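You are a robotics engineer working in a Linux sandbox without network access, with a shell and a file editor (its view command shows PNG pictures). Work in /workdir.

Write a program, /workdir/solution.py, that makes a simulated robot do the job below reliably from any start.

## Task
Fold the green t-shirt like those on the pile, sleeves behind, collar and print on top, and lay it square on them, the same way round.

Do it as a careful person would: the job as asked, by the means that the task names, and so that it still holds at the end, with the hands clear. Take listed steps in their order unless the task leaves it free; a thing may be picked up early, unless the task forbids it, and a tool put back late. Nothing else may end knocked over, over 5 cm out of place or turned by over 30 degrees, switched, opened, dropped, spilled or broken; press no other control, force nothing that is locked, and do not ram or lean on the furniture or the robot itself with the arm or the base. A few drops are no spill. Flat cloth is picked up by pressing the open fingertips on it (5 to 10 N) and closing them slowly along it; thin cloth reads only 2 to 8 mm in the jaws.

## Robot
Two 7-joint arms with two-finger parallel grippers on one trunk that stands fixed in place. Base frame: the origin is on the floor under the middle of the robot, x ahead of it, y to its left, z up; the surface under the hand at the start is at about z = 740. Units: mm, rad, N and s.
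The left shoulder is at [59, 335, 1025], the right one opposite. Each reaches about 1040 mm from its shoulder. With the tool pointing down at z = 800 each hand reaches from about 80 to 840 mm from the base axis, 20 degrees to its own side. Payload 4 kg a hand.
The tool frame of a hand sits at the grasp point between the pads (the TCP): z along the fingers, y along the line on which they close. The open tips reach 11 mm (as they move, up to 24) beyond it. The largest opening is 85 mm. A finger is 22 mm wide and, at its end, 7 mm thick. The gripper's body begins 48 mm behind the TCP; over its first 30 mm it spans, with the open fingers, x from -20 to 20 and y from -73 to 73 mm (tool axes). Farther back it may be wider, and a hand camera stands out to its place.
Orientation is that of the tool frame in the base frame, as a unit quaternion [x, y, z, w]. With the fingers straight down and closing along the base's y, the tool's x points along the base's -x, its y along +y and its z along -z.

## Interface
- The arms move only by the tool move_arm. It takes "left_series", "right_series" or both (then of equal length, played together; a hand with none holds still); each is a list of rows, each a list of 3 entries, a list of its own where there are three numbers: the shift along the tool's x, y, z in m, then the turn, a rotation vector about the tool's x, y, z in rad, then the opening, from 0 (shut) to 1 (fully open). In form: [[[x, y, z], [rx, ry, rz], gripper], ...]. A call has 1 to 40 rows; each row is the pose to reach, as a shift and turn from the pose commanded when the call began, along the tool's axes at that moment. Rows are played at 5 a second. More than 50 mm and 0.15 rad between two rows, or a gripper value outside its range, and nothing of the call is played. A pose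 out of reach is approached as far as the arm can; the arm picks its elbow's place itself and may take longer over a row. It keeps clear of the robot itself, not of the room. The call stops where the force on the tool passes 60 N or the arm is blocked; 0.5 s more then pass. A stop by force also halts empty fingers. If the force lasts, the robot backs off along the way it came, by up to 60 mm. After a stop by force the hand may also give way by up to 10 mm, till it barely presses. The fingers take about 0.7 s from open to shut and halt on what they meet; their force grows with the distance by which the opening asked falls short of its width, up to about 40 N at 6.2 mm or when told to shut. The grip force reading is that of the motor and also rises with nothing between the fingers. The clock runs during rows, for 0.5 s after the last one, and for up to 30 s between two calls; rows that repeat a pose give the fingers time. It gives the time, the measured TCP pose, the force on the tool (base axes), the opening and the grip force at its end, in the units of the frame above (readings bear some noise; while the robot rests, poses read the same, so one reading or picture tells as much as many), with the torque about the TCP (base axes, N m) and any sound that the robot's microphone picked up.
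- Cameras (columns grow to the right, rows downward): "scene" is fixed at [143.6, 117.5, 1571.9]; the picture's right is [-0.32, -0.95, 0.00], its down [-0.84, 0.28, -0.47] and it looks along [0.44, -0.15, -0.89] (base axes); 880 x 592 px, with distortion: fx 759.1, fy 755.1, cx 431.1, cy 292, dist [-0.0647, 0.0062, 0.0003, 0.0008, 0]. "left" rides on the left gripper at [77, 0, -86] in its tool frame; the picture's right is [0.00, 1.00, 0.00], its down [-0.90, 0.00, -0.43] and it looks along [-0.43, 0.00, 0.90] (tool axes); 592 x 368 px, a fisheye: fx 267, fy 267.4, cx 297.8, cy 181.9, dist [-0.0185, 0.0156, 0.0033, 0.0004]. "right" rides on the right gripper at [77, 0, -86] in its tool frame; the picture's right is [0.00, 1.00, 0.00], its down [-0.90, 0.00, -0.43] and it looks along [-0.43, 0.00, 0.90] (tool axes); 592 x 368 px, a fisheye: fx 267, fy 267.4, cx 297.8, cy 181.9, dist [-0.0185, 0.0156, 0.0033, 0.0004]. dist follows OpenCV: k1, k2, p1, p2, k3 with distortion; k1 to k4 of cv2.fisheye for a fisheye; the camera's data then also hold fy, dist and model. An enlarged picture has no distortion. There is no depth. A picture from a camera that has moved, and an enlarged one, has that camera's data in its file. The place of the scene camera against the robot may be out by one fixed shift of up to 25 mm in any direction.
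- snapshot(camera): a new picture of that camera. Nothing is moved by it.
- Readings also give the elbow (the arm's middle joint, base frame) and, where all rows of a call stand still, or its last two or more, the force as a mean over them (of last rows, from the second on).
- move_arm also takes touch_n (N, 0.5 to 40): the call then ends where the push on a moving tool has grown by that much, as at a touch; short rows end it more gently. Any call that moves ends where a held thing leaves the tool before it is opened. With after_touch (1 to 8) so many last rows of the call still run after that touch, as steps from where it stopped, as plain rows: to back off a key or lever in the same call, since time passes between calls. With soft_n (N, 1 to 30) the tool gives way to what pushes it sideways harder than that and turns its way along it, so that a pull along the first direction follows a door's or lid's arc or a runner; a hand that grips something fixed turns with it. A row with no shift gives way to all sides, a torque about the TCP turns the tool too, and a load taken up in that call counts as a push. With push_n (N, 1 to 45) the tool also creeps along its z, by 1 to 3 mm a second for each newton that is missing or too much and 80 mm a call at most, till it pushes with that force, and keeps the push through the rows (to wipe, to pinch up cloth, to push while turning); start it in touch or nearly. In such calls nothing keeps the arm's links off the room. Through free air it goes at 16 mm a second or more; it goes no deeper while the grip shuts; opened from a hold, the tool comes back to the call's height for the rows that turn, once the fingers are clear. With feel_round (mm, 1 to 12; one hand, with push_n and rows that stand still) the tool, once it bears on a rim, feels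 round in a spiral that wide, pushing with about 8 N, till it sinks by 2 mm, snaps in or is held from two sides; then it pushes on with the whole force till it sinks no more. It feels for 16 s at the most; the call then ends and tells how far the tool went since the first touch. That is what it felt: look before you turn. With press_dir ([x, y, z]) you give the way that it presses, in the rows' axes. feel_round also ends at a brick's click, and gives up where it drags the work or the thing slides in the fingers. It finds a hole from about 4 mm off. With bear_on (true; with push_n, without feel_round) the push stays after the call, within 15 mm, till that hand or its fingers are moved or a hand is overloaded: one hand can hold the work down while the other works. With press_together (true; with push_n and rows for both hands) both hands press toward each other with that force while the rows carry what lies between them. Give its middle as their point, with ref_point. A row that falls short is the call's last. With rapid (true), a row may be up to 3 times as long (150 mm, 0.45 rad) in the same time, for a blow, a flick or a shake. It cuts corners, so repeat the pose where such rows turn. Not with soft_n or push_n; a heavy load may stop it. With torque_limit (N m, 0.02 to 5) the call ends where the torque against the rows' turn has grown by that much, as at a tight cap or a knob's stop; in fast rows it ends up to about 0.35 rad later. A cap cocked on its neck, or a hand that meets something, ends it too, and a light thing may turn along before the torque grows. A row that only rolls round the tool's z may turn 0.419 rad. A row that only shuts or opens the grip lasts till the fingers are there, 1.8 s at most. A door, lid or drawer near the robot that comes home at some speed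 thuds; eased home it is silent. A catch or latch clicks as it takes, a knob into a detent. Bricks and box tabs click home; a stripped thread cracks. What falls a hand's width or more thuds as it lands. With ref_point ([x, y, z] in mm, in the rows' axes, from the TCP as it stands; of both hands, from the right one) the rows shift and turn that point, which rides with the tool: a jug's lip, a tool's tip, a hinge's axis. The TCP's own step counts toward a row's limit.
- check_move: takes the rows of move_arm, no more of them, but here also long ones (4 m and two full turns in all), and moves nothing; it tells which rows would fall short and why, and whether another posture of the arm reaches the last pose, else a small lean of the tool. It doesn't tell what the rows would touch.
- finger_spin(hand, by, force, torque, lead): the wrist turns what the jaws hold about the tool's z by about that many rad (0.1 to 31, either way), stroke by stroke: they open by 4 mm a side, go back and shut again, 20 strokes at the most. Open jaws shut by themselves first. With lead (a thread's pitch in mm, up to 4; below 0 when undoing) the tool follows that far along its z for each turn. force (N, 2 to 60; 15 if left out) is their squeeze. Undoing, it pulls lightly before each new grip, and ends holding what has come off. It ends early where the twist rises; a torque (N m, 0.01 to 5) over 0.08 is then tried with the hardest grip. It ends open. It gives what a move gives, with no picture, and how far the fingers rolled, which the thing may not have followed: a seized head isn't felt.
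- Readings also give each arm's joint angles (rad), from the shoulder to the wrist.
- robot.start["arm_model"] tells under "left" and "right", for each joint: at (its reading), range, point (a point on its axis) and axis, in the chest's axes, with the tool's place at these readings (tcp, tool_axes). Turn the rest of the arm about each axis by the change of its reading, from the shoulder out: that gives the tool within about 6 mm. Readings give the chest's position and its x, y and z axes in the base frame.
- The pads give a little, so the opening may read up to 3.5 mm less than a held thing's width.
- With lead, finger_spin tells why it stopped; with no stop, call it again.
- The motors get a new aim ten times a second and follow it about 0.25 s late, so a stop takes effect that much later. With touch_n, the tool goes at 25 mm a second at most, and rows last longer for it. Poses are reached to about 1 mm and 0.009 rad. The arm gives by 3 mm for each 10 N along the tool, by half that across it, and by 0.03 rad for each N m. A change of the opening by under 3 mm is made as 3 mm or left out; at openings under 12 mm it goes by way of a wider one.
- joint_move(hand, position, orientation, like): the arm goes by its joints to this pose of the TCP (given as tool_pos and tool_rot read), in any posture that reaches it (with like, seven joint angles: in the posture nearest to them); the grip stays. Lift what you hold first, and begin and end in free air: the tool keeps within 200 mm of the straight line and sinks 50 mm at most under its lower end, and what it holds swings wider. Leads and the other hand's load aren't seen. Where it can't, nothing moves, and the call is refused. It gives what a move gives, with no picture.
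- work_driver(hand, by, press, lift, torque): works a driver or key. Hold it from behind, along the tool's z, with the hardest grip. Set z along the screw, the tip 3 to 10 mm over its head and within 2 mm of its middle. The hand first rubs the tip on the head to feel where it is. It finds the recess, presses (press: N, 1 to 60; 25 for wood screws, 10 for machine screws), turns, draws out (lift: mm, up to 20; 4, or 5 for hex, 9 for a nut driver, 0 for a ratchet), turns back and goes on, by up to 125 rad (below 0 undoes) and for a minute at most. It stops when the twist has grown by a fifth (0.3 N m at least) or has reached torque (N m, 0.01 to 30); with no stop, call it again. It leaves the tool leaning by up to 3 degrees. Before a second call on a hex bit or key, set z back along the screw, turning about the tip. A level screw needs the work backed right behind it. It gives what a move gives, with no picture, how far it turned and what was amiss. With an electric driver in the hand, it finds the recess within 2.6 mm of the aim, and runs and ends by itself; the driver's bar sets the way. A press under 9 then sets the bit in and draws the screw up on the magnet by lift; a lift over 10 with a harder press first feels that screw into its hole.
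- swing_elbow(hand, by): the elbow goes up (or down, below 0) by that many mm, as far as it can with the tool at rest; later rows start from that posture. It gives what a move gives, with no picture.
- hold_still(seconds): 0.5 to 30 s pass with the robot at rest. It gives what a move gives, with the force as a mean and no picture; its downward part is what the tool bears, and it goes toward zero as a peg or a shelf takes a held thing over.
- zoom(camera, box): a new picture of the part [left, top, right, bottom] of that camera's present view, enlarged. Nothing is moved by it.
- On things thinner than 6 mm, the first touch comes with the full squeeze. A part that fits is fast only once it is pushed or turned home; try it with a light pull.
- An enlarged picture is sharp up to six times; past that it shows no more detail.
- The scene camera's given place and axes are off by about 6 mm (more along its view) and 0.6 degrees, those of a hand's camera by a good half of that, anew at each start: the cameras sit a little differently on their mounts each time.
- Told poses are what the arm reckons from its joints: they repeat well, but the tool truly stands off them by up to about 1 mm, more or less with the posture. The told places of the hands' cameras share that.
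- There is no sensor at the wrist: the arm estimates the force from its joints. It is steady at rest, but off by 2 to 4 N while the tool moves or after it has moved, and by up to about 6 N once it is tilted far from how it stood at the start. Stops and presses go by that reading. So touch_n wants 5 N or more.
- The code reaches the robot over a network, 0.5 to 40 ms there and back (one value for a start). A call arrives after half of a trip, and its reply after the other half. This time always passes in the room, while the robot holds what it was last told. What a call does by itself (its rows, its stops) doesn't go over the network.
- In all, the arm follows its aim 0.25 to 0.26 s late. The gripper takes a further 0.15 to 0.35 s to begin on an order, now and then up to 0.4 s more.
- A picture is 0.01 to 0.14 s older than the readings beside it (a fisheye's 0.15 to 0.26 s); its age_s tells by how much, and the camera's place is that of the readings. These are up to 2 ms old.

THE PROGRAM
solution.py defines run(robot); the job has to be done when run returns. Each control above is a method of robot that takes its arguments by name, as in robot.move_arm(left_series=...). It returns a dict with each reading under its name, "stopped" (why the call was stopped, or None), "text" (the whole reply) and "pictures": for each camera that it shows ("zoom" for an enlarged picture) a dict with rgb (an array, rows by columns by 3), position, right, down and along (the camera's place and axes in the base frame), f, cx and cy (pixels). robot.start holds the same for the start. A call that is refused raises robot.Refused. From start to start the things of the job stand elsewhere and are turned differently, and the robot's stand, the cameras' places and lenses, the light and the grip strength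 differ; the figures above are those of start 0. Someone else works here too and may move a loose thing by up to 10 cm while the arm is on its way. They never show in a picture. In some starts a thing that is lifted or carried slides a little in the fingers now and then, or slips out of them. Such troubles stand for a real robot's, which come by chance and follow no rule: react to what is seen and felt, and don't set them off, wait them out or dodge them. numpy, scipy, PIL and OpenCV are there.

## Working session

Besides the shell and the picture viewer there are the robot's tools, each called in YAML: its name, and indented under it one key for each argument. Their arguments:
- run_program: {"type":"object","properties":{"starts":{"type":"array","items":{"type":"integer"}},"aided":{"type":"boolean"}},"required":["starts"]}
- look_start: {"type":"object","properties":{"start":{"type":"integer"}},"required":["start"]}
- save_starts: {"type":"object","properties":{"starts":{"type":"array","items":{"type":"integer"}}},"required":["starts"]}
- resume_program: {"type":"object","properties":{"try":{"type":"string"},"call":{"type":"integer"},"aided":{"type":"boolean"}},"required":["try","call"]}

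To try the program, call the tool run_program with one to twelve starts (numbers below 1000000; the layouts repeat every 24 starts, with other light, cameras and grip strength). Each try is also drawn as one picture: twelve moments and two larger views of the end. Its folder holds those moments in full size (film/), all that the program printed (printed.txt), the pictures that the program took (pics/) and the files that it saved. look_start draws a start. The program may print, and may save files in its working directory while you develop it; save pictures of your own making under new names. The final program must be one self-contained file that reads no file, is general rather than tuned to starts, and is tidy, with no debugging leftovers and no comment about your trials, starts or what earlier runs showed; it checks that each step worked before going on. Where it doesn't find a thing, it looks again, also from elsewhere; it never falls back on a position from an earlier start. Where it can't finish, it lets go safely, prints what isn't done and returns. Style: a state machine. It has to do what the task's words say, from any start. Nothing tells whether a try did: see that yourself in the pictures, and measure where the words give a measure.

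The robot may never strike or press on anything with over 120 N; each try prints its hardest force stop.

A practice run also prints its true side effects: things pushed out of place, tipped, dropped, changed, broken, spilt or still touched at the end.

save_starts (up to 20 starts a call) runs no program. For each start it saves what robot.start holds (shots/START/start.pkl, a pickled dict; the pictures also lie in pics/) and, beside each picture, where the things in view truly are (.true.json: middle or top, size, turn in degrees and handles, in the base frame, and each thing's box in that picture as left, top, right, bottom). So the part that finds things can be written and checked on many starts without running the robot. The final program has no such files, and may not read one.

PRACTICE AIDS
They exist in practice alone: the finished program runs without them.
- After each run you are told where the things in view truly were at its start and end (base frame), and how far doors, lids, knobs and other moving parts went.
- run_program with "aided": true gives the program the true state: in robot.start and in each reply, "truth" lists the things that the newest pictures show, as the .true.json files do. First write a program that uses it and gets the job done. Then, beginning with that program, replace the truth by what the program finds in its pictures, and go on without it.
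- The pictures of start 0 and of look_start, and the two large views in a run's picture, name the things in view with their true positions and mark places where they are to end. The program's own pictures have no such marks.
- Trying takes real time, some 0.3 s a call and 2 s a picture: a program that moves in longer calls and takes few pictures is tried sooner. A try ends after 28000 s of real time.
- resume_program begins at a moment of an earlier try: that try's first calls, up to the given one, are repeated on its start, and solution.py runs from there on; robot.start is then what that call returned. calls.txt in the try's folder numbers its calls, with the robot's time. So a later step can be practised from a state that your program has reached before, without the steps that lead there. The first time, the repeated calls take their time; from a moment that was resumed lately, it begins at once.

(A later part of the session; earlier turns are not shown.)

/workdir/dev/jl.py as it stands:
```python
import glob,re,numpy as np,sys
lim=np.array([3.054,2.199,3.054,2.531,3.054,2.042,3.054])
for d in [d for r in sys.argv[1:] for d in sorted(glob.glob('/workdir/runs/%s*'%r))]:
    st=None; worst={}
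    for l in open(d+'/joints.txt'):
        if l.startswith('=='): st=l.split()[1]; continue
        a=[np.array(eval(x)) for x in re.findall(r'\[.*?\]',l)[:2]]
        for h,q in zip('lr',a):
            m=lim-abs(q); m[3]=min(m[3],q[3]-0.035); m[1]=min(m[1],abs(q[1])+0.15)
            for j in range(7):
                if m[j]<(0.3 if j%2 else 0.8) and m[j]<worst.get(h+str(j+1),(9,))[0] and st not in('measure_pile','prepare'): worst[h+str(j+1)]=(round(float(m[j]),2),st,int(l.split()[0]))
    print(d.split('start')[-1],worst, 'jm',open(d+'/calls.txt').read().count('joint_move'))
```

```bash
cd /workdir && cat runs/029_start3012/notes.txt | cut -c1-330; sed -n 1,75p runs/029_start3012/log.txt | cut -c1-220; python3 dev/jl.py 029; echo; cat runs/025_start2012/notes.txt | cut -c1-330;  sed -n 15,40p runs/025_start2012/log.txt | cut -c1-220
```

```text
#10 pile top 803 fill 0.924 c=[418,-305] h=1.4 L=214 [-104,110] asym=0.9 emb=[-2,2] sides=[[-83,83],[-85,86],[-87,88],[-88,88],[-88,88]]
#13 shirt c=[542,178] h=-8.5 L=457 [-229,228] asym=0.7 emb=[104,0] sides=[[-169,168],[-169,170],[-169,169],[-251,251],[-179,179]] true [[-225,166,742],[-224,-166,742],[121,-250,743],[120,253,743]] neck [209,1,742] mid [6,0,742] top 748
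plan (array([600.,  90.]), 0.6) tilt 0.5 fold 87.8
#20 fitted true [[-220,156,742],[-215,-136,742],[131,-219,742],[128,248,742]] neck [216,34,742] mid [14,20,743] top 762
#29 strip c=[612,81] h=33.1 L=426 [-207,218] asym=3.6 emb=[106,23] sides=[[-87,89],[-92,90],[-94,91],[-93,92],[-93,96]] hem [-218,20] [-207,-31] sleeve [127,30] [118,-31] neck [213,31] mid [15,8,747] top 772
plan (array([600.,  90.]), 0.6) tilt 0.5 fold 87.8
#38 fitted true [[-214,-5,742],[-206,-62,742],[124,3,741],[118,-59,745]] neck [213,17,742] mid [15,-10,746] top 768
#40 None ['right hand out of reach, approached as far as the arm can: row 15 (row 15: joint 4 at its end (1 is at the shoulder); short by 6.0 mm and 0.035 rad)']
#42 strip c=[609,91] h=33.1 L=422 [-206,216] asym=3.4 emb=[105,26] sides=[[-89,89],[-92,92],[-99,95],[-97,95],[-91,91]] hem [-213,19] [-207,-38] sleeve [125,21] [117,-41] neck [213,33] mid [15,9,746] top 768
plan (array([600.,  90.]), 0.6) tilt 0.5 fold 87.8
#51 fitted true [[-215,-5,742],[-208,-77,742],[123,-12,741],[119,-72,747]] neck [214,12,742] mid [15,-17,746] top 766
#53 None ['right hand out of reach, approached as far as the arm can: row 15 (row 15: joint 4 at its end (1 is at the shoulder); short by 8.0 mm and 0.035 rad)']
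#55 strip c=[606,102] h=32.4 L=425 [-207,218] asym=3.6 emb=[105,30] sides=[[-91,94],[-97,96],[-99,98],[-98,98],[-96,97]] hem [-214,23] [-208,-49] sleeve [123,13] [119,-46] neck [215,38] mid [15,9,746] top 766
plan (array([600.,  90.]), 0.6) tilt 0.5 fold 87.8
#64 fitted true [[-214,-3,742],[-209,-88,741],[120,-20,741],[122,-76,747]] neck [214,12,742] mid [14,-18,746] top 766
#66 None ['right hand out of reach, approached as far as the arm can: row 15 (row 15: joint 4 at its end (1 is at the shoulder); short by 10.0 mm and 0.052 rad)']
#68 strip c=[601,112] h=31.7 L=423 [-206,218] asym=4.2 emb=[105,33] sides=[[-96,96],[-99,99],[-104,100],[-101,101],[-97,102]] hem [-213,25] [-208,-59] sleeve [121,6] [123,-48] neck [215,39] mid [15,10,746] top 766
plan (array([600.,  90.]), 0.6) tilt 0.5 fold 87.8
#77 fitted true [[-214,-2,742],[-208,-98,742],[119,-24,741],[126,-78,747]] neck [218,13,742] mid [16,-18,746] top 767
#79 None ['right hand out of reach, approached as far as the arm can: row 15 (row 15: joint 4 at its end (1 is at the shoulder); short by 9.0 mm and 0.052 rad)']
#81 strip c=[597,125] h=31.8 L=424 [-204,219] asym=4.5 emb=[106,33] sides=[[-95,100],[-103,102],[-104,102],[-102,102],[-96,102]] hem [-214,30] [-209,-65] sleeve [118,3] [125,-49] neck [218,40] mid [16,11,746] top 767
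real 585 s
== prepare
1 t=7.9 real=6 stop=None l p=[ 425.  339. 1060.] F=[ 1.  1. -2.] w=85.3 g=0 | r p=[ 374.  -44. 1026.] F=[ 0.  0. -1.] w=85.3 g=0 
== search
== measure_pile
2 t=11.5 real=11 stop=None l p=[ 425.  339. 1060.] F=[ 1.  0. -2.] w=85.3 g=0 | r p=[ 439. -384. 1034.] F=[-0.  1. -1.] w=85.3 g=0 
5 t=14.0 real=14 stop=None l p=[ 425.  339. 1060.] F=[ 1.  0. -2.] w=85.3 g=0 | r p=[ 420. -305.  940.] F=[ 0. -1. -0.] w=0.0 g=33 
6 t=19.6 real=21 stop=stopped in row 13 (right hand): the force on the tool changed by as much as was asked; the commanded pose now lies on the row's line, as far along as the tool got l p=[ 425.  339. 1060.] F=[ 1.  0. 
7 t=20.7 real=24 stop=None l p=[ 425.  339. 1060.] F=[ 0. -0. -2.] w=85.3 g=0 | r p=[ 419. -307.  941.] F=[-1.  0. -1.] w=0.0 g=33 
8 t=21.8 real=26 stop=None l p=[ 425.  339. 1060.] F=[ 0. -0. -2.] w=85.3 g=0 | r p=[ 420. -363. 1033.] F=[ 0. -0. -1.] w=85.3 g=1 
== measure_shirt
11 t=26.3 real=30 stop=None l p=[ 477.  179. 1193.] F=[-0. -1.  0.] w=85.3 g=0 | r p=[ 521. -431.  980.] F=[ 0. -0. -1.] w=85.3 g=0 
== plan_sides
== pinch_side
14 t=33.2 real=38 stop=None l p=[742. 238. 780.] F=[-1.  2.  0.] w=43.3 g=0 | r p=[350. 297. 780.] F=[-1. -0.  0.] w=42.8 g=0 
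18 t=35.3 real=45 stop=None l p=[736. 222. 770.] F=[1. 1. 1.] w=43.3 g=0 | r p=[342. 288. 769.] F=[-1. -2.  0.] w=42.8 g=0 
19 t=37.2 real=55 stop=None l p=[742. 221. 764.] F=[-2.  1.  6.] w=43.3 g=1 | r p=[342. 289. 764.] F=[-2.  0.  7.] w=43.3 g=2 
20 t=43.9 real=115 stop=None l p=[742. 220. 766.] F=[-1.  0.  7.] w=3.2 g=41 | r p=[343. 289. 766.] F=[ 1. -0.  8.] w=4.1 g=12 
== fold_sides
21 t=44.8 real=131 stop=None l p=[735. 224. 794.] F=[-0.  0.  0.] w=3.2 g=41 | r p=[339. 286. 792.] F=[-1. -1. -0.] w=4.1 g=12 
22 t=50.4 real=183 stop=None l p=[ 720.  272. 1118.] F=[-0.  0. -1.] w=3.2 g=42 | r p=[ 387.   46. 1118.] F=[ 0. -0. -2.] w=4.1 g=11 
23 t=57.6 real=232 stop=None l p=[718. 274. 778.] F=[-2.  2.  1.] w=3.2 g=41 | r p=[388.  46. 777.] F=[ 1.  0. -0.] w=4.1 g=12 
24 t=59.0 real=241 stop=None l p=[718. 274. 777.] F=[-2.  2.  2.] w=21.1 g=0 | r p=[388.  46. 776.] F=[-1.  0. -1.] w=20.9 g=0 
25 t=60.5 real=245 stop=None l p=[689. 281. 880.] F=[ 0. -0. -1.] w=21.1 g=0 | r p=[374.  66. 884.] F=[-1.  0. -1.] w=20.9 g=0 
== measure_strip
26 t=61.5 real=246 stop=None l p=[688. 281. 940.] F=[-0.  1.  0.] w=21.1 g=0 | r p=[374.  66. 944.] F=[-1.  0. -2.] w=20.9 g=0 
27 t=68.4 real=251 stop=None l p=[520. 460. 980.] F=[ 1.  2. -2.] w=85.3 g=0 | r p=[631.  41. 994.] F=[-1.  1. -2.] w=85.3 g=0 
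== plan_sides
== pinch_side
30 t=74.0 real=259 stop=None l p=[716. 271. 780.] F=[ 0.  1. -1.] w=42.8 g=0 | r p=[381.  52. 782.] F=[-1.  0. -0.] w=43.3 g=0 
34 t=76.0 real=274 stop=None l p=[716. 277. 770.] F=[-0.  1.  0.] w=42.8 g=0 | r p=[377.  66. 770.] F=[-1. -0.  0.] w=43.3 g=0 
35 t=78.0 real=295 stop=None l p=[722. 278. 765.] F=[-1.  0.  7.] w=43.3 g=1 | r p=[377.  66. 765.] F=[ 0. -1.  7.] w=43.3 g=2 
36 t=79.9 real=317 stop=None l p=[724. 278. 767.] F=[ 1. -1.  8.] w=2.8 g=42 | r p=[379.  66. 767.] F=[ 2. -2.  7.] w=0.0 g=33 
37 t=82.1 real=331 stop=None l p=[723. 277. 768.] F=[ 1.  1. -1.] w=42.8 g=0 | r p=[379.  66. 768.] F=[-1. -0. -0.] w=42.4 g=0 
38 t=83.8 real=337 stop=None l p=[704. 268. 870.] F=[-0.  1. -1.] w=42.8 g=0 | r p=[378.  66. 879.] F=[-0. -0. -1.] w=42.4 g=0 
== measure_strip
39 t=84.7 real=338 stop=None l p=[704. 268. 930.] F=[-2.  1.  2.] w=42.8 g=0 | r p=[378.  66. 938.] F=[ 0.  0. -0.] w=42.4 g=0 
40 t=88.6 real=341 stop=None l p=[519. 450. 981.] F=[ 2.  1. -1.] w=85.3 g=0 | r p=[638.  32. 992.] F=[-1. -0. -2.] w=85.3 g=0 ['right hand out of reach, approached as far as the arm can: row 15 (row 15: joint 4 at its e
== plan_sides
== pinch_side
43 t=94.2 real=349 stop=None l p=[712. 285. 780.] F=[ 1.  2. -0.] w=42.4 g=0 | r p=[376.  68. 779.] F=[-1.  0. -0.] w=43.3 g=0 
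47 t=96.3 real=358 stop=None l p=[710. 293. 771.] F=[1. 2. 1.] w=42.4 g=0 | r p=[371.  80. 770.] F=[0. 1. 1.] w=43.3 g=0 
48 t=98.2 real=369 stop=None l p=[716. 294. 766.] F=[-1.  1.  6.] w=42.4 g=1 | r p=[371.  81. 765.] F=[-1. -2.  8.] w=43.5 g=2 
49 t=100.1 real=387 stop=None l p=[718. 293. 768.] F=[1. 0. 8.] w=2.8 g=42 | r p=[372.  81. 767.] F=[ 2. -1.  7.] w=0.0 g=33 
50 t=102.5 real=413 stop=None l p=[718. 293. 769.] F=[ 1.  1. -0.] w=42.4 g=0 | r p=[372.  81. 767.] F=[-1.  2. -1.] w=42.4 g=0 
51 t=104.8 real=426 stop=None l p=[697. 284. 870.] F=[-1.  2. -0.] w=42.4 g=0 | r p=[371.  80. 876.] F=[-2. -1. -0.] w=42.4 g=0 
== measure_strip
52 t=105.7 real=427 stop=None l p=[697. 284. 930.] F=[-0.  3. -1.] w=42.4 g=0 | r p=[372.  81. 936.] F=[-0.  0. -2.] w=42.4 g=0 
53 t=109.6 real=433 stop=None l p=[520. 461. 981.] F=[ 1.  1. -0.] w=85.3 g=0 | r p=[632.  44. 992.] F=[-0.  1. -0.] w=84.8 g=0 ['right hand out of reach, approached as far as the arm can: row 15 (row 15: joint 4 at its 
== plan_sides
== pinch_side
56 t=115.9 real=444 stop=None l p=[708. 296. 782.] F=[-1.  2.  1.] w=42.4 g=0 | r p=[369.  83. 782.] F=[-2.  0. -2.] w=42.8 g=0 
60 t=118.0 real=454 stop=None l p=[707. 304. 769.] F=[-0.  1.  1.] w=42.4 g=0 | r p=[367.  94. 770.] F=[-0.  0.  0.] w=42.8 g=0 
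61 t=119.9 real=470 stop=None l p=[712. 305. 766.] F=[-2.  1.  7.] w=42.4 g=0 | r p=[367.  96. 765.] F=[-2.  0.  8.] w=42.8 g=1 
62 t=121.8 real=483 stop=None l p=[713. 304. 768.] F=[0. 0. 8.] w=2.8 g=42 | r p=[369.  96. 767.] F=[ 1. -2.  7.] w=0.0 g=30 
63 t=123.9 real=495 stop=None l p=[713. 304. 769.] F=[-0.  1.  0.] w=42.8 g=0 | r p=[369.  96. 768.] F=[-1.  1. -0.] w=42.8 g=0 
64 t=126.2 real=503 stop=None l p=[693. 294. 872.] F=[ 1.  1. -0.] w=42.8 g=0 | r p=[366.  95. 878.] F=[-2. -0. -1.] w=42.8 g=0 
== measure_strip
65 t=127.1 real=505 stop=None l p=[692. 295. 932.] F=[ 0.  1. -1.] w=42.8 g=0 | r p=[366.  95. 938.] F=[-1. -0.  0.] w=42.8 g=0 
66 t=130.9 real=509 stop=None l p=[519. 471. 980.] F=[-0.  2. -1.] w=85.3 g=0 | r p=[628.  55. 990.] F=[-1.  0. -1.] w=85.3 g=0 ['right hand out of reach, approached as far as the arm can: row 15 (row 15: joint 4 at its 
== plan_sides
== pinch_side
69 t=136.5 real=517 stop=None l p=[704. 307. 781.] F=[1. 1. 1.] w=42.4 g=0 | r p=[364.  98. 780.] F=[-1. -0. -2.] w=42.4 g=0 
73 t=138.7 real=526 stop=None l p=[702. 318. 770.] F=[1. 0. 1.] w=42.4 g=0 | r p=[359. 111. 770.] F=[-0. -0. -1.] w=42.4 g=0 
74 t=140.6 real=538 stop=None l p=[707. 319. 766.] F=[-0. -0.  7.] w=42.4 g=0 | r p=[359. 112. 765.] F=[-4. -1.  7.] w=42.8 g=1 
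75 t=142.9 real=555 stop=None l p=[709. 318. 768.] F=[2. 0. 8.] w=2.0 g=42 | r p=[362. 110. 767.] F=[ 1. -1.  6.] w=0.0 g=32 
76 t=145.2 real=569 stop=None l p=[708. 318. 768.] F=[1. 2. 1.] w=42.0 g=0 | r p=[362. 110. 768.] F=[-0. -0. -1.] w=42.4 g=0 
77 t=146.7 real=574 stop=None l p=[688. 308. 870.] F=[ 1.  2. -1.] w=42.0 g=0 | r p=[360. 111. 877.] F=[ 0. -0. -1.] w=42.4 g=0 
== measure_strip
78 t=147.6 real=576 stop=None l p=[689. 309. 930.] F=[ 1.  3. -1.] w=42.0 g=0 | r p=[360. 111. 937.] F=[-0. -0. -0.] w=42.4 g=0 
79 t=151.4 real=579 stop=None l p=[521. 483. 982.] F=[-1.  0. -1.] w=85.3 g=0 | r p=[623.  66. 993.] F=[-0.  0.  0.] w=84.8 g=0 ['right hand out of reach, approached as far as the arm can: row 15 (row 15: joint 4 at its 
82 t=153.2 real=582 stop=None l p=[521. 483. 981.] F=[-1.  0. -1.] w=85.3 g=0 | r p=[622.  66. 993.] F=[-1.  0. -0.] w=84.8 g=0 
83 t=154.0 real=583 stop=None l p=[521. 482. 990.] F=[ 0.  1. -0.] w=85.3 g=0 | r p=[622.  66. 993.] F=[-1.  0.  0.] w=84.8 g=0 
84 t=154.7 real=584 stop=None l p=[521. 482. 990.] F=[ 0.  1. -1.] w=85.3 g=0 | r p=[622.  66. 992.] F=[-1.  0.  0.] w=84.8 g=0 
85 t=155.4 real=585 stop=None l p=[521. 482. 990.] F=[ 0.  1. -1.] w=85.3 g=0 | r p=[622.  66. 993.] F=[-1. -1. -1.] w=84.8 g=0 
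3012 {'r4': (-0.02, 'measure_strip', 66), 'r6': (0.12, 'measure_strip', 40)} jm 1

#12 pile top 804 fill 0.923 c=[366,-400] h=1.3 L=227 [-110,117] asym=1.0 emb=[-2,2] sides=[[-87,88],[-91,90],[-93,93],[-93,94],[-92,94]]
#15 shirt c=[495,38] h=14.3 L=449 [-225,224] asym=0.8 emb=[102,0] sides=[[-166,166],[-165,167],[-166,166],[-246,247],[-176,175]] true [[-221,165,742],[-222,-167,742],[123,-253,743],[124,251,743]] neck [213,-1,742] mid [9,0,742] top 748
plan (array([500.,  30.]), 0.9) tilt 0.0 fold 93.2
#22 fitted true [[-220,143,742],[-221,-153,742],[124,-241,742],[132,227,742]] neck [212,10,742] mid [11,2,743] top 764
#30 strip c=[504,35] h=51.1 L=452 [-218,234] asym=2.7 emb=[114,-2] sides=[[-94,96],[-98,97],[-99,97],[-97,97],[-91,98]] hem [-213,42] [-207,-19] sleeve [113,55] [126,-44] neck [217,-3] mid [17,2,747] top 763
#46 strip c=[504,35] h=50.9 L=451 [-217,233] asym=3.2 emb=[113,-2] sides=[[-94,99],[-98,97],[-101,98],[-97,97],[-90,98]] hem [-213,43] [-206,-19] sleeve [113,56] [126,-44] neck [216,-3] mid [17,2,747] top 763
#58 hang pts [[133,33,855],[118,-9,859],[142,35,907],[147,-17,905]]
#65 top0 edges=[-2,-2,0,7] off=[4,-3] h=0.4 asym=2.4 fill=0.909 sides=[[-93,94],[-92,100],[-94,100],[-94,98]] hem [84,41] [79,-13] sleeve [47,38] [51,-13] neck [104,-2] mid [-7,5,817] top 841
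#86 top1 edges=[-2,0,3,6] off=[6,-1] h=1.2 asym=2.3 fill=0.905 sides=[[-92,95],[-93,97],[-90,99],[-90,99]] hem [84,41] [79,-13] sleeve [47,37] [52,-13] neck [107,0] mid [-7,5,815] top 837
real 1191 s
20 t=31.7 real=54 stop=None l p=[647. 179. 770.] F=[-1.  0.  0.] w=42.4 g=0 | r p=[271.  82. 769.] F=[-0. -1.  4.] w=43.2 g=0 
21 t=33.6 real=85 stop=None l p=[648. 179. 764.] F=[-2.  0.  6.] w=42.8 g=0 | r p=[271.  82. 765.] F=[-1. -0.  6.] w=43.2 g=0 
22 t=40.6 real=239 stop=None l p=[648. 178. 766.] F=[-2. -1.  6.] w=4.0 g=19 | r p=[272.  83. 766.] F=[-0.  1.  6.] w=4.3 g=5 
== fold_sides
23 t=46.1 real=330 stop=None l p=[ 567.  225. 1114.] F=[-0. -0. -0.] w=3.6 g=20 | r p=[ 325.  -80. 1116.] F=[-1.  0.  2.] w=4.3 g=4 
24 t=52.3 real=419 stop=None l p=[552. 239. 777.] F=[-0. -3.  2.] w=3.6 g=20 | r p=[307. -67. 777.] F=[1. 0. 2.] w=4.3 g=4 
25 t=53.4 real=433 stop=None l p=[553. 239. 777.] F=[-0. -1.  1.] w=21.6 g=0 | r p=[308. -67. 777.] F=[0. 0. 2.] w=21.1 g=0 
26 t=55.0 real=443 stop=None l p=[533. 255. 885.] F=[-0. -1.  2.] w=21.6 g=0 | r p=[288. -51. 885.] F=[-1. -0.  0.] w=21.1 g=0 
== measure_strip
27 t=55.9 real=444 stop=None l p=[533. 255. 945.] F=[-0. -3.  2.] w=21.6 g=0 | r p=[288. -52. 945.] F=[-2. -1.  0.] w=21.1 g=0 
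28 t=59.5 real=448 stop=None l p=[521. 400. 980.] F=[-1.  0.  0.] w=85.2 g=0 | r p=[545.  -4. 995.] F=[-1.  1.  2.] w=85.2 g=0 
== crease_hem
31 t=65.0 real=456 stop=None l p=[335. -33. 838.] F=[-1. -1.  2.] w=85.2 g=0 | r p=[ 472. -143.  839.] F=[-1.  0.  2.] w=85.2 g=0 
32 t=67.5 real=478 stop=None l p=[334. -34. 764.] F=[-1. -2.  2.] w=85.2 g=0 | r p=[ 471. -144.  763.] F=[-2.  0.  4.] w=85.2 g=0 
33 t=69.1 real=501 stop=None l p=[334. -35. 758.] F=[-1. -2.  2.] w=85.2 g=0 | r p=[ 471. -144.  759.] F=[-0.  1.  3.] w=85.2 g=0 
34 t=69.8 real=510 stop=None l p=[335. -34. 794.] F=[-1. -1.  2.] w=85.2 g=0 | r p=[ 471. -145.  793.] F=[ 0. -0. -1.] w=85.2 g=0 
35 t=71.2 real=518 stop=None l p=[353. -13. 763.] F=[-2. -1.  1.] w=85.2 g=0 | r p=[ 488. -122.  763.] F=[-1. -1.  3.] w=85.2 g=0 
36 t=72.7 real=538 stop=None l p=[353. -13. 757.] F=[-0. -2.  2.] w=85.2 g=0 | r p=[ 488. -122.  759.] F=[-2.  1.  3.] w=85.2 g=0 
37 t=73.5 real=545 stop=None l p=[353. -13. 794.] F=[-1. -2.  1.] w=85.2 g=0 | r p=[ 488. -123.  794.] F=[-0.  1.  0.] w=85.2 g=0 
38 t=74.8 real=552 stop=None l p=[370.  10. 763.] F=[-0. -0.  2.] w=85.2 g=0 | r p=[ 509. -101.  763.] F=[-1. -1.  2.] w=85.2 g=0 
39 t=76.3 real=571 stop=None l p=[370.  10. 757.] F=[ 1. -1.  1.] w=85.2 g=0 | r p=[ 509. -101.  757.] F=[-2. -0.  3.] w=85.2 g=0 
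40 t=77.2 real=583 stop=None l p=[370.  10. 793.] F=[-1. -2.  0.] w=85.2 g=0 | r p=[ 508. -102.  795.] F=[-0.  0.  1.] w=85.2 g=0 
41 t=78.2 real=585 stop=None l p=[370.  11. 838.] F=[-1. -1.  2.] w=85.2 g=0 | r p=[ 508. -101.  838.] F=[-2. -0. -0.] w=85.2 g=0 
== measure_strip
42 t=79.7 real=587 stop=None l p=[370.  10. 898.] F=[-3. -0.  0.] w=85.2 g=0 | r p=[ 508. -102.  898.] F=[-0.  0.  0.] w=85.2 g=0 
43 t=83.2 real=590 stop=None l p=[522. 403. 981.] F=[-1. -1.  1.] w=85.2 g=0 | r p=[549.  -2. 994.] F=[-2. -2.  1.] w=85.2 g=0 
```

```bash
cd /workdir && sed -n 14,45p runs/029_start3012/joints.txt; grep -h " strip " runs/02[2-6]*/notes.txt | sed 's/.*strip c=\(.*\) h=.*asym/\1 asym/; s/hem.*//' | head -150
```

```text
14 [-0.03, 0.93, -0.28, 1.5, 0.73, 0.3, -0.59] [1.27, 1.2, 0.47, 0.69, -0.45, 1.31, -1.12] el [396, 347, 1278] [182, 45, 1173]
18 [0.01, 0.94, -0.25, 1.52, 0.73, 0.26, -0.62] [1.29, 1.18, 0.46, 0.8, -0.46, 1.24, -1.11] el [398, 333, 1275] [175, 42, 1184]
19 [0.02, 0.96, -0.24, 1.5, 0.73, 0.26, -0.62] [1.29, 1.18, 0.46, 0.8, -0.46, 1.23, -1.11] el [403, 329, 1269] [176, 44, 1180]
20 [0.01, 0.95, -0.25, 1.5, 0.73, 0.25, -0.61] [1.29, 1.18, 0.46, 0.8, -0.46, 1.23, -1.11] el [402, 331, 1270] [175, 43, 1182]
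== fold_sides
21 [-0.02, 0.9, -0.29, 1.52, 0.71, 0.31, -0.58] [1.29, 1.15, 0.46, 0.78, -0.44, 1.29, -1.12] el [388, 341, 1289] [173, 39, 1193]
22 [-0.01, 0.5, -0.33, 1.14, 0.43, 1.03, -1.03] [1.22, 0.54, 0.47, 0.97, 0.01, 1.74, -0.2] el [260, 338, 1395] [140, -127, 1384]
23 [0.22, 0.9, 0.28, 1.85, 0.65, -0.45, -1.59] [1.45, 1.04, 0.56, 1.41, 0.07, 1.07, -0.51] el [383, 264, 1286] [110, 30, 1236]
24 [0.22, 0.9, 0.28, 1.85, 0.64, -0.45, -1.58] [1.45, 1.04, 0.56, 1.41, 0.07, 1.06, -0.51] el [384, 264, 1285] [110, 31, 1236]
25 [0.1, 0.62, 0.13, 1.93, 0.86, -0.24, -1.71] [1.48, 0.89, 0.58, 1.3, 0.11, 1.31, -0.47] el [305, 310, 1366] [95, -3, 1287]
== measure_strip
26 [-0.2, 0.53, -0.31, 1.87, 1.04, 0.04, -1.8] [1.49, 0.82, 0.61, 1.23, 0.12, 1.43, -0.42] el [266, 378, 1389] [90, -21, 1309]
27 [-0.96, 0.95, -1.52, 1.46, 0.95, 1.6, 0.48] [0.46, 1.18, -0.79, 0.09, 0.54, 1.9, 1.57] el [245, 614, 1275] [410, -166, 1190]
== plan_sides
== pinch_side
30 [-0.15, 1.08, -0.77, 1.45, 1.46, 0.98, -1.78] [0.65, 0.81, -0.36, 1.64, 0.37, 0.77, -0.59] el [424, 391, 1227] [305, -152, 1317]
34 [-0.16, 1.09, -0.76, 1.46, 1.48, 0.96, -1.78] [0.69, 0.84, -0.34, 1.61, 0.37, 0.76, -0.64] el [425, 395, 1223] [305, -137, 1307]
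35 [-0.16, 1.1, -0.75, 1.45, 1.49, 0.94, -1.78] [0.7, 0.85, -0.33, 1.62, 0.37, 0.74, -0.64] el [428, 396, 1218] [305, -134, 1305]
36 [-0.16, 1.1, -0.75, 1.45, 1.49, 0.94, -1.78] [0.69, 0.84, -0.33, 1.62, 0.37, 0.74, -0.64] el [427, 395, 1219] [305, -135, 1307]
37 [-0.16, 1.1, -0.75, 1.45, 1.49, 0.94, -1.78] [0.69, 0.84, -0.33, 1.62, 0.37, 0.74, -0.64] el [427, 395, 1221] [304, -135, 1307]
38 [-0.18, 0.93, -0.85, 1.45, 1.31, 1.07, -1.64] [0.65, 0.67, -0.4, 1.53, 0.29, 1.0, -0.57] el [387, 397, 1281] [271, -178, 1356]
== measure_strip
39 [-0.2, 0.86, -0.91, 1.38, 1.22, 1.16, -1.52] [0.64, 0.6, -0.42, 1.44, 0.25, 1.15, -0.54] el [368, 400, 1303] [253, -195, 1374]
40 [-0.94, 0.94, -1.52, 1.47, 0.93, 1.59, 0.48] [0.46, 1.19, -0.7, 0.04, 0.47, 1.92, 1.56] el [248, 608, 1279] [413, -164, 1184]
== plan_sides
== pinch_side
43 [-0.17, 1.06, -0.76, 1.48, 1.46, 0.96, -1.78] [0.71, 0.82, -0.31, 1.61, 0.34, 0.77, -0.6] el [420, 398, 1233] [296, -135, 1314]
47 [-0.19, 1.07, -0.75, 1.51, 1.49, 0.92, -1.8] [0.74, 0.85, -0.31, 1.58, 0.33, 0.77, -0.62] el [419, 406, 1231] [297, -124, 1305]
48 [-0.19, 1.08, -0.74, 1.5, 1.5, 0.9, -1.8] [0.74, 0.85, -0.3, 1.59, 0.34, 0.75, -0.63] el [421, 406, 1226] [297, -122, 1303]
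49 [-0.18, 1.08, -0.73, 1.49, 1.5, 0.92, -1.8] [0.73, 0.85, -0.3, 1.59, 0.33, 0.75, -0.62] el [422, 403, 1227] [298, -124, 1304]
50 [-0.18, 1.08, -0.73, 1.49, 1.49, 0.92, -1.8] [0.74, 0.85, -0.3, 1.59, 0.33, 0.75, -0.63] el [422, 402, 1228] [297, -123, 1304]
51 [-0.21, 0.9, -0.83, 1.5, 1.31, 1.03, -1.65] [0.7, 0.68, -0.36, 1.51, 0.26, 1.0, -0.57] el [379, 406, 1289] [264, -164, 1353]
[561,55] asym=2.9 emb=[111,1] sides=[[-90,91],[-91,91],[-94,91],[-90,90],[-84,94]] 
[561,54] asym=3.2 emb=[111,1] sides=[[-90,93],[-92,91],[-93,91],[-90,90],[-84,93]] 
[502,-1] asym=3.1 emb=[108,1] sides=[[-86,88],[-89,89],[-91,89],[-90,89],[-82,90]] 
[502,-2] asym=3.1 emb=[109,1] sides=[[-89,93],[-90,91],[-92,90],[-90,89],[-82,90]] 
[499,-34] asym=2.1 emb=[112,0] sides=[[-92,92],[-93,93],[-95,93],[-93,93],[-88,93]] 
[499,-35] asym=2.6 emb=[111,0] sides=[[-93,95],[-94,94],[-95,93],[-94,93],[-88,93]] 
[499,32] asym=2.2 emb=[111,1] sides=[[-92,92],[-92,93],[-94,93],[-94,94],[-89,95]] 
[500,32] asym=2.3 emb=[109,1] sides=[[-90,93],[-91,92],[-94,92],[-94,94],[-90,95]] 
[597,84] asym=3.1 emb=[111,-4] sides=[[-83,86],[-86,85],[-88,85],[-86,85],[-79,90]] 
[598,85] asym=3.3 emb=[109,-3] sides=[[-83,87],[-87,86],[-88,85],[-87,85],[-80,90]] 
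[565,62] asym=3.2 emb=[111,3] sides=[[-87,90],[-89,88],[-91,89],[-90,89],[-85,91]] 
[566,61] asym=3.9 emb=[110,3] sides=[[-85,91],[-90,89],[-92,89],[-90,89],[-84,91]] 
[557,57] asym=3.6 emb=[117,-5] sides=[[-94,95],[-96,94],[-96,93],[-91,91],[-81,92]] 
[559,57] asym=4.0 emb=[115,-5] sides=[[-91,95],[-94,93],[-95,92],[-91,91],[-81,91]] 
[497,-9] asym=2.9 emb=[112,-1] sides=[[-89,90],[-91,90],[-92,89],[-89,90],[-82,91]] 
[495,-11] asym=3.3 emb=[113,-1] sides=[[-92,93],[-92,92],[-94,90],[-89,90],[-80,92]] 
[584,26] asym=2.3 emb=[115,4] sides=[[-89,90],[-90,90],[-90,89],[-88,88],[-79,88]] 
[584,25] asym=3.2 emb=[114,4] sides=[[-89,96],[-91,91],[-92,89],[-88,88],[-79,88]] 
[558,54] asym=2.6 emb=[113,-1] sides=[[-89,90],[-91,91],[-92,90],[-90,89],[-85,92]] 
[558,54] asym=3.0 emb=[113,-1] sides=[[-90,93],[-93,92],[-95,92],[-90,90],[-85,93]] 
[502,25] asym=2.3 emb=[113,0] sides=[[-92,92],[-93,93],[-94,93],[-93,92],[-88,94]] 
[502,26] asym=2.9 emb=[111,0] sides=[[-91,92],[-93,93],[-95,92],[-93,92],[-87,95]] 
[493,-1] asym=2.4 emb=[110,0] sides=[[-84,84],[-87,87],[-90,87],[-88,87],[-82,88]] 
[494,-1] asym=2.2 emb=[109,0] sides=[[-85,86],[-87,87],[-91,88],[-88,86],[-82,88]] 
[493,-5] asym=3.1 emb=[111,3] sides=[[-86,88],[-88,88],[-90,88],[-88,87],[-76,88]] 
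[493,-5] asym=3.3 emb=[110,3] sides=[[-86,90],[-89,88],[-90,88],[-88,87],[-77,88]] 
[509,35] asym=2.3 emb=[114,0] sides=[[-96,97],[-99,99],[-101,99],[-100,99],[-94,101]] 
[509,35] asym=2.2 emb=[113,0] sides=[[-96,96],[-100,99],[-101,100],[-100,99],[-94,101]] 
[559,59] asym=2.5 emb=[114,-1] sides=[[-91,92],[-93,93],[-95,93],[-92,90],[-88,92]] 
[560,58] asym=2.5 emb=[114,-1] sides=[[-93,93],[-95,94],[-95,94],[-92,90],[-87,92]] 
[496,32] asym=2.1 emb=[111,3] sides=[[-90,90],[-91,90],[-92,91],[-91,90],[-86,90]] 
[496,32] asym=2.4 emb=[111,2] sides=[[-90,92],[-93,92],[-93,92],[-91,90],[-86,91]] 
[524,-1] asym=3.4 emb=[109,3] sides=[[-86,88],[-87,87],[-90,87],[-89,86],[-81,88]] 
[524,0] asym=4.0 emb=[109,3] sides=[[-85,91],[-89,87],[-90,86],[-89,86],[-81,88]] 
[522,-7] asym=3.1 emb=[110,2] sides=[[-84,86],[-86,85],[-87,85],[-84,84],[-78,86]] 
[521,-8] asym=3.6 emb=[110,3] sides=[[-84,89],[-86,85],[-88,85],[-84,84],[-78,87]] 
[496,23] asym=2.4 emb=[114,-2] sides=[[-93,95],[-95,94],[-96,94],[-92,92],[-86,91]] 
[496,23] asym=2.7 emb=[114,-2] sides=[[-93,97],[-94,93],[-96,92],[-92,92],[-86,91]] 
[512,26] asym=2.7 emb=[112,2] sides=[[-89,89],[-89,89],[-90,89],[-89,89],[-77,89]] 
[513,25] asym=2.8 emb=[112,2] sides=[[-88,90],[-90,90],[-92,91],[-89,89],[-78,89]] 
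[497,-2] asym=2.1 emb=[110,4] sides=[[-89,90],[-89,89],[-91,89],[-91,89],[-85,89]] 
[497,-2] asym=2.4 emb=[110,5] sides=[[-89,92],[-90,89],[-92,90],[-91,89],[-85,89]] 
[499,28] asym=2.6 emb=[113,3] sides=[[-88,90],[-89,88],[-90,88],[-88,87],[-83,89]] 
[499,27] asym=3.1 emb=[113,2] sides=[[-88,93],[-90,89],[-91,88],[-88,87],[-83,89]] 
[502,-6] asym=2.7 emb=[107,10] sides=[[-91,91],[-92,91],[-93,90],[-92,89],[-89,93]] 
[502,-5] asym=3.2 emb=[106,10] sides=[[-91,92],[-92,92],[-94,91],[-92,90],[-88,94]] 
[562,59] asym=3.0 emb=[115,-6] sides=[[-86,86],[-89,89],[-92,88],[-89,87],[-82,91]] 
[562,60] asym=3.6 emb=[114,-5] sides=[[-85,88],[-89,89],[-92,89],[-89,88],[-81,93]] 
[495,-38] asym=1.9 emb=[114,-1] sides=[[-90,90],[-92,92],[-94,92],[-91,90],[-86,90]] 
[496,-38] asym=2.1 emb=[114,0] sides=[[-91,92],[-94,94],[-95,93],[-91,90],[-85,90]] 
[599,84] asym=3.4 emb=[110,-2] sides=[[-83,86],[-86,85],[-89,86],[-86,85],[-78,90]] 
[599,85] asym=3.7 emb=[111,-2] sides=[[-83,88],[-87,85],[-90,85],[-87,85],[-79,89]] 
[561,58] asym=2.7 emb=[113,-1] sides=[[-91,92],[-93,93],[-93,92],[-92,91],[-83,93]] 
[561,58] asym=3.2 emb=[113,-1] sides=[[-93,94],[-94,93],[-95,93],[-93,92],[-83,94]] 
[558,55] asym=2.4 emb=[113,-2] sides=[[-89,89],[-91,90],[-92,91],[-90,89],[-85,91]] 
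[558,55] asym=3.2 emb=[112,-1] sides=[[-90,92],[-92,91],[-94,91],[-91,90],[-85,92]] 
[495,-4] asym=2.7 emb=[109,6] sides=[[-88,89],[-89,89],[-91,90],[-92,90],[-88,91]] 
[495,-4] asym=3.1 emb=[108,6] sides=[[-88,90],[-89,89],[-92,89],[-92,89],[-87,91]] 
[504,35] asym=2.7 emb=[114,-2] sides=[[-94,96],[-98,97],[-99,97],[-97,97],[-91,98]] 
[504,35] asym=3.2 emb=[113,-2] sides=[[-94,99],[-98,97],[-101,98],[-97,97],[-90,98]] 
[559,60] asym=3.2 emb=[115,4] sides=[[-93,94],[-95,95],[-98,95],[-96,94],[-87,93]] 
[559,60] asym=3.1 emb=[114,4] sides=[[-93,94],[-95,95],[-99,96],[-96,94],[-86,94]] 
[500,32] asym=2.5 emb=[110,5] sides=[[-90,91],[-92,92],[-95,93],[-94,92],[-90,94]] 
[500,32] asym=2.5 emb=[109,4] sides=[[-90,90],[-92,92],[-96,93],[-95,91],[-90,94]] 
[523,-8] asym=2.9 emb=[110,0] sides=[[-84,86],[-86,85],[-87,85],[-84,84],[-78,85]] 
[522,-9] asym=3.3 emb=[110,0] sides=[[-84,88],[-85,84],[-87,84],[-85,84],[-79,86]] 
[499,-3] asym=3.7 emb=[108,7] sides=[[-82,84],[-85,84],[-87,85],[-87,85],[-78,89]] 
[498,-4] asym=3.7 emb=[109,6] sides=[[-83,86],[-86,86],[-88,86],[-87,85],[-79,89]] 
[565,58] asym=3.1 emb=[113,-3] sides=[[-86,89],[-90,89],[-93,89],[-90,88],[-84,93]] 
[565,58] asym=3.0 emb=[112,-3] sides=[[-84,87],[-90,89],[-93,90],[-90,88],[-85,92]] 
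[557,59] asym=1.9 emb=[112,-2] sides=[[-91,91],[-93,93],[-94,94],[-94,93],[-90,93]] 
[557,58] asym=2.1 emb=[112,-1] sides=[[-93,92],[-94,94],[-95,95],[-94,94],[-90,95]] 
[558,62] asym=2.3 emb=[112,0] sides=[[-91,91],[-92,92],[-94,92],[-91,91],[-87,93]] 
[558,61] asym=2.5 emb=[113,-1] sides=[[-92,93],[-94,94],[-95,93],[-91,91],[-87,93]] 
[562,59] asym=2.5 emb=[117,-5] sides=[[-90,92],[-91,90],[-92,90],[-90,91],[-86,93]] 
[562,59] asym=2.3 emb=[116,-6] sides=[[-92,94],[-92,92],[-92,91],[-90,90],[-86,92]] 
[504,-8] asym=3.0 emb=[110,-7] sides=[[-81,83],[-84,83],[-85,84],[-84,83],[-75,86]] 
[503,-8] asym=3.5 emb=[111,-6] sides=[[-85,87],[-86,86],[-85,85],[-83,85],[-73,89]] 
[503,-8] asym=3.5 emb=[112,-6] sides=[[-85,87],[-86,85],[-86,85],[-84,85],[-73,89]] 
[577,34] asym=3.3 emb=[108,5] sides=[[-88,95],[-97,96],[-98,95],[-94,93],[-90,96]] 
[577,35] asym=3.4 emb=[107,4] sides=[[-87,97],[-97,96],[-98,95],[-95,93],[-91,95]] 
[563,58] asym=2.4 emb=[117,-4] sides=[[-93,94],[-94,94],[-95,93],[-93,92],[-88,93]] 
[564,58] asym=2.4 emb=[116,-3] sides=[[-94,94],[-94,95],[-95,93],[-93,91],[-88,94]] 
[516,26] asym=1.7 emb=[111,3] sides=[[-91,91],[-92,92],[-94,92],[-92,91],[-91,92]] 
[517,27] asym=1.7 emb=[110,3] sides=[[-91,91],[-92,92],[-93,93],[-93,91],[-91,93]] 
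[498,32] asym=2.5 emb=[110,0] sides=[[-88,91],[-91,91],[-93,90],[-91,90],[-86,92]] 
[497,32] asym=2.8 emb=[109,0] sides=[[-90,94],[-92,92],[-94,92],[-92,90],[-86,92]] 
```

```bash
cd /workdir && for d in runs/02[2-9]*; do [ -f $d/notes.txt ] && echo "$(basename $d) $(grep -m1 'pile top' $d/notes.txt | sed 's/.*pile top \([0-9]*\).* L=\([0-9]*\).*/top \1 pileL \2/') $(grep -m1 ' shirt c=' $d/notes.txt | sed 's/.* L=\([0-9]*\).*neck \(\[[^ ]*\]\) mid \(\[[^ ]*\]\).*/shirtL \1 neck \2 mid \3/' | cut -c1-60) $(grep -m1 fitted $d/notes.txt | sed 's/.*neck/fit neck/' | cut -c1-50) $(grep -m1 ' strip c=' $d/notes.txt | sed 's/.* L=\([0-9]*\).*emb=\(\[[^ ]*\]\).*/stripL \1 emb \2/')"; done; cat runs/028_start3012/pics/038_right.json; cat runs/028_start3012/pics/017_left.json; cat dev/cam.py
```

```text
022_start2000 top 802 pileL 220 #15 shirt c=[435,37] h=1.8 L=443 [-222,221] asym=0.8 emb=[10 #22 fitted  stripL 437 emb [111,1]
022_start2001 top 804 pileL 216 #12 shirt c=[475,81] h=-8.9 L=438 [-220,218] asym=0.8 emb=[9 #19 fitted  stripL 440 emb [108,1]
022_start2002 top 803 pileL 222 #15 shirt c=[458,27] h=5.8 L=448 [-225,223] asym=0.8 emb=[10 #22 fitted  stripL 445 emb [112,0]
022_start2003 top 804 pileL 220 #12 shirt c=[453,52] h=4.9 L=443 [-223,220] asym=0.8 emb=[10 #19 fitted  stripL 440 emb [111,1]
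022_start2004 top 802 pileL 218 #16 shirt c=[540,175] h=-8.3 L=440 [-221,219] asym=0.8 emb=[ #23 fitted  stripL 438 emb [111,-4]
022_start2005 top 803 pileL 221 #15 shirt c=[501,90] h=2.0 L=445 [-223,222] asym=0.7 emb=[10 #22 fitted  stripL 444 emb [111,3]
022_start2006 top 804 pileL 221 #15 shirt c=[507,76] h=3.2 L=439 [-221,218] asym=0.8 emb=[10 #22 fitted  stripL 438 emb [117,-5]
022_start2007 top 802 pileL 219 #15 shirt c=[465,67] h=3.2 L=442 [-222,220] asym=0.7 emb=[10 #22 fitted  stripL 437 emb [112,-1]
022_start2008 top 803 pileL 217 #12 shirt c=[487,74] h=-7.3 L=444 [-224,220] asym=0.8 emb=[1 #19 fitted  stripL 428 emb [115,4]
022_start2009 top 803 pileL 221 #15 shirt c=[551,127] h=5.6 L=442 [-222,220] asym=0.8 emb=[1 #22 fitted  stripL 440 emb [113,-1]
022_start2010 top 803 pileL 222 #15 shirt c=[491,74] h=-2.3 L=449 [-225,223] asym=0.7 emb=[1 #22 fitted  stripL 443 emb [113,0]
022_start2011 top 804 pileL 216 #15 shirt c=[519,47] h=-6.6 L=447 [-225,222] asym=0.8 emb=[1 #22 fitted  stripL 431 emb [110,0]
023_start2011 top 802 pileL 216 #15 shirt c=[520,47] h=-6.4 L=447 [-225,222] asym=0.7 emb=[1 #22 fitted  stripL 430 emb [111,3]
023_start2012 top 804 pileL 227 #15 shirt c=[495,39] h=14.3 L=448 [-225,222] asym=0.8 emb=[1 #22 fitted  stripL 455 emb [114,0]
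023_start2013 top 803 pileL 222 #16 shirt c=[480,82] h=6.1 L=446 [-224,222] asym=0.7 emb=[10 #23 fitted  stripL 443 emb [114,-1]
023_start2014 top 804 pileL 219 #15 shirt c=[506,-8] h=5.0 L=444 [-223,221] asym=0.7 emb=[10 #22 fitted  stripL 435 emb [111,3]
023_start2015 top 804 pileL 217 #16 shirt c=[474,80] h=-6.6 L=448 [-225,223] asym=0.8 emb=[1 #23 fitted  stripL 434 emb [109,3]
023_start2016 top 803 pileL 213 #12 shirt c=[519,-48] h=1.0 L=436 [-219,217] asym=0.8 emb=[9 #19 fitted  stripL 425 emb [110,2]
023_start2017 top 802 pileL 220 #15 shirt c=[506,55] h=-0.9 L=445 [-224,221] asym=0.7 emb=[1 #22 fitted  stripL 435 emb [114,-2]
023_start2018 top 802 pileL 220 #15 shirt c=[537,74] h=5.9 L=443 [-223,220] asym=0.8 emb=[10 #22 fitted  stripL 433 emb [112,2]
023_start2019 top 803 pileL 218 #15 shirt c=[458,81] h=11.2 L=437 [-220,217] asym=0.8 emb=[1 #22 fitted  stripL 436 emb [110,4]
023_start2020 top 804 pileL 217 #12 shirt c=[509,63] h=-3.4 L=444 [-223,221] asym=0.8 emb=[1 #19 fitted  stripL 434 emb [113,3]
023_start2021 top 802 pileL 214 #12 shirt c=[484,36] h=-5.6 L=446 [-224,222] asym=0.8 emb=[1 #19 fitted  stripL 427 emb [107,10]
023_start2022 top 803 pileL 222 #12 shirt c=[539,119] h=-6.7 L=445 [-223,221] asym=0.8 emb=[ #19 fitted  stripL 451 emb [115,-6]
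025_start2002 top 804 pileL 220 shirtL 447 neck [210,-2,742] mid [7,-1,742] fit neck [206,13,742] mid [4,5,743] top 764 stripL 442 emb [114,-1]
025_start2004 top 803 pileL 217 shirtL 440 neck [210,4,742] mid [7,4,742] fit neck [212,16,742] mid [10,7,743] top 763 stripL 436 emb [110,-2]
025_start2006 top 804 pileL 221 shirtL 439 neck [212,-3,742] mid [9,-4,742] fit neck [210,7,742] mid [7,3,743] top 764 stripL 446 emb [113,-1]
025_start2009 top 804 pileL 219 shirtL 442 neck [209,-1,742] mid [6,-1,742] fit neck [212,12,742] mid [9,4,743] top 765 stripL 441 emb [113,-2]
025_start2011 top 802 pileL 216 shirtL 447 neck [203,-3,742] mid [0,-4,742] fit neck [204,17,742] mid [1,9,743] top 763 stripL 430 emb [109,6]
025_start2012 top 804 pileL 227 shirtL 449 neck [213,-1,742] mid [9,0,742] fit neck [212,10,742] mid [11,2,743] top 764 stripL 452 emb [114,-2]
025_start2013 top 803 pileL 222 shirtL 446 neck [208,-2,742] mid [5,-2,742] fit neck [211,14,742] mid [8,6,743] top 765 stripL 442 emb [115,4]
025_start2014 top 803 pileL 219 shirtL 445 neck [205,-3,742] mid [2,-2,742] fit neck [210,18,742] mid [9,8,743] top 764 stripL 434 emb [110,5]
025_start2016 top 802 pileL 214 shirtL 436 neck [216,2,742] mid [13,0,742] fit neck [205,15,742] mid [3,8,743] top 765 stripL 424 emb [110,0]
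025_start2021 top 803 pileL 214 shirtL 446 neck [210,-1,742] mid [7,0,742] fit neck [204,17,742] mid [2,12,743] top 765 stripL 429 emb [108,7]
025_start2022 top 804 pileL 221 shirtL 444 neck [208,2,742] mid [5,1,742] fit neck [212,13,742] mid [10,5,743] top 764 stripL 442 emb [113,-3]
025_start2023 top 802 pileL 224 shirtL 443 neck [211,-1,742] mid [8,0,742] fit neck [212,8,742] mid [9,4,743] top 763 stripL 443 emb [112,-2]
026_start2100 top 803 pileL 225 shirtL 449 neck [210,-1,742] mid [7,0,742]  
026_start2101 top 803 pileL 221 shirtL 442 neck [207,-3,742] mid [4,-3,742] fit neck [220,65,742] mid [17,65,742] top 748 stripL 444 emb [112,0]
026_start2102 top 804 pileL 221 shirtL 441 neck [213,0,742] mid [10,0,742] fit neck [216,9,742] mid [13,2,743] top 761 stripL 440 emb [117,-5]
026_start2103 top 804 pileL 214 shirtL 440 neck [204,-3,742] mid [0,-3,742] fit neck [203,-5,742] mid [0,-1,742] top 748 stripL 427 emb [110,-7]
026_start2104 top 802 pileL 217 shirtL 442 neck [210,-5,742] mid [7,-5,742] fit neck [209,11,742] mid [7,5,743] top 765 stripL 427 emb [108,5]
026_start2105 top 804 pileL 224 shirtL 438 neck [213,3,742] mid [11,3,742] fit neck [212,16,742] mid [10,6,743] top 765 stripL 447 emb [117,-4]
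026_start2106 top 802 pileL 222 shirtL 448 neck [206,0,742] mid [3,-1,742] fit neck [212,15,742] mid [8,7,743] top 766 
026_start2107 top 802 pileL 222 shirtL 448 neck [205,-5,742] mid [2,-4,742] fit neck [208,17,742] mid [6,8,743] top 763 stripL 439 emb [111,3]
026_start2108 top 803 pileL 218 shirtL 442 neck [206,0,742] mid [3,-2,742] fit neck [205,15,742] mid [3,8,743] top 765 stripL 435 emb [110,0]
029_start3012 top 803 pileL 214 shirtL 457 neck [209,1,742] mid [6,0,742] fit neck [216,34,742] mid [14,20,743] top 762 stripL 426 emb [106,23]
{"position": [598.7, 88.1, 1091.9], "right": [0.828, 0.5608, 0.0092], "down": [0.5433, -0.806, 0.2348], "along": [0.1391, -0.1895, -0.972], "f": 267.0, "cx": 297.8, "cy": 181.9, "fy": 267.4, "dist": [-0.0185, 0.0156, 0.0033, 0.0004], "model": "fisheye", "age_s": 0.228}{"position": [534.1, 178.0, 1293.2], "right": [-0.0021, -1.0, 0.0035], "down": [-0.9722, 0.0029, 0.2343], "along": [-0.2343, -0.003, -0.9722], "f": 267.0, "cx": 297.8, "cy": 181.9, "fy": 267.4, "dist": [-0.0185, 0.0156, 0.0033, 0.0004], "model": "fisheye", "age_s": 0.205}import numpy as np, cv2
def project(cam,P):
    P=np.asarray(P,float); d=P-np.asarray(cam['position'])
    x=d@np.asarray(cam['right']); y=d@np.asarray(cam['down']); z=d@np.asarray(cam['along'])
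    m=cam.get('model'); k=cam.get('dist')
    if m=='fisheye':
        r=np.hypot(x,y)+1e-9; th=np.arctan2(r,z); t2=th*th
        s=th*(1+t2*(k[0]+t2*(k[1]+t2*(k[2]+t2*k[3]))))/r
        a,b=x*s,y*s
    else:
        a,b=x/z,y/z
        if k is not None:
            r2=a*a+b*b; s=1+r2*(k[0]+r2*(k[1]+r2*k[4]))
            a,b=a*s+2*k[2]*a*b+k[3]*(r2+2*a*a), b*s+k[2]*(r2+2*b*b)+2*k[3]*a*b
    return np.stack([cam['f']*a+cam['cx'],cam.get('fy',cam['f'])*b+cam['cy']],-1)
def ortho(cam,z,x0=100,x1=950,y0=-650,y1=550,res=1.0,grid=True):
    xs=np.arange(x1,x0,-res); ys=np.arange(y1,y0,-res)
    X,Y=np.meshgrid(xs,ys,indexing='ij')
    uv=project(cam,np.stack([X,Y,np.full_like(X,z)],-1)).astype(np.float32)
    im=cv2.remap(np.ascontiguousarray(cam['rgb'][...,::-1]),uv[...,0],uv[...,1],cv2.INTER_LINEAR)
    if grid:
        ov=im.copy()
        for x in range(int(np.ceil(x0/50)*50),int(x1),50):
            r=int((x1-x)/res); cv2.line(ov,(0,r),(im.shape[1],r),(0,0,255),1)
        for y in range(int(np.ceil(y0/50)*50),int(y1),50):
            c=int((y1-y)/res); cv2.line(ov,(c,0),(c,im.shape[0]),(0,0,255),1)
        im=cv2.addWeighted(im,0.8,ov,0.2,0)
        for x in range(int(np.ceil(x0/50)*50),int(x1),50):
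            cv2.putText(im,str(x),(2,int((x1-x)/res)),0,0.35,(0,0,255),1)
        for y in range(int(np.ceil(y0/50)*50),int(y1),50):
            cv2.putText(im,str(y),(int((y1-y)/res),10),0,0.35,(0,0,255),1)
    return im
import json
def load(f):
    c=json.load(open(f[:-4]+'.json')); c['rgb']=cv2.imread(f)[...,::-1]; return c
```

```bash
cd /workdir && python3 - <<'E'
import cv2,numpy as np,glob
ds=sorted(glob.glob('runs/028*'))+sorted(glob.glob('runs/027*'))
t=[]
for d in ds:
    for h in ('left','right'):
        im=cv2.imread(d+'/pics/000_%s.png'%h)[190:368,130:470].copy()
        cv2.putText(im,d[-4:]+h[0],(130,20),0,0.6,(0,0,255),2); t.append(cv2.resize(im,None,fx=0.75,fy=0.75,interpolation=cv2.INTER_AREA))
cv2.imwrite('pics/a.png',np.vstack([np.hstack(t[i:i+6]) for i in range(0,48,6)]))
a=cv2.imread('runs/028_start3012/pics/038_right.png')[200:368,130:470]; b=cv2.imread('runs/028_start3012/pics/017_left.png')[200:368,130:470]
cv2.imwrite('pics/b.png',cv2.resize(np.vstack([a,b]),None,fx=3.5,fy=3.5,interpolation=cv2.INTER_CUBIC))
E
```

```text
(no output)
```

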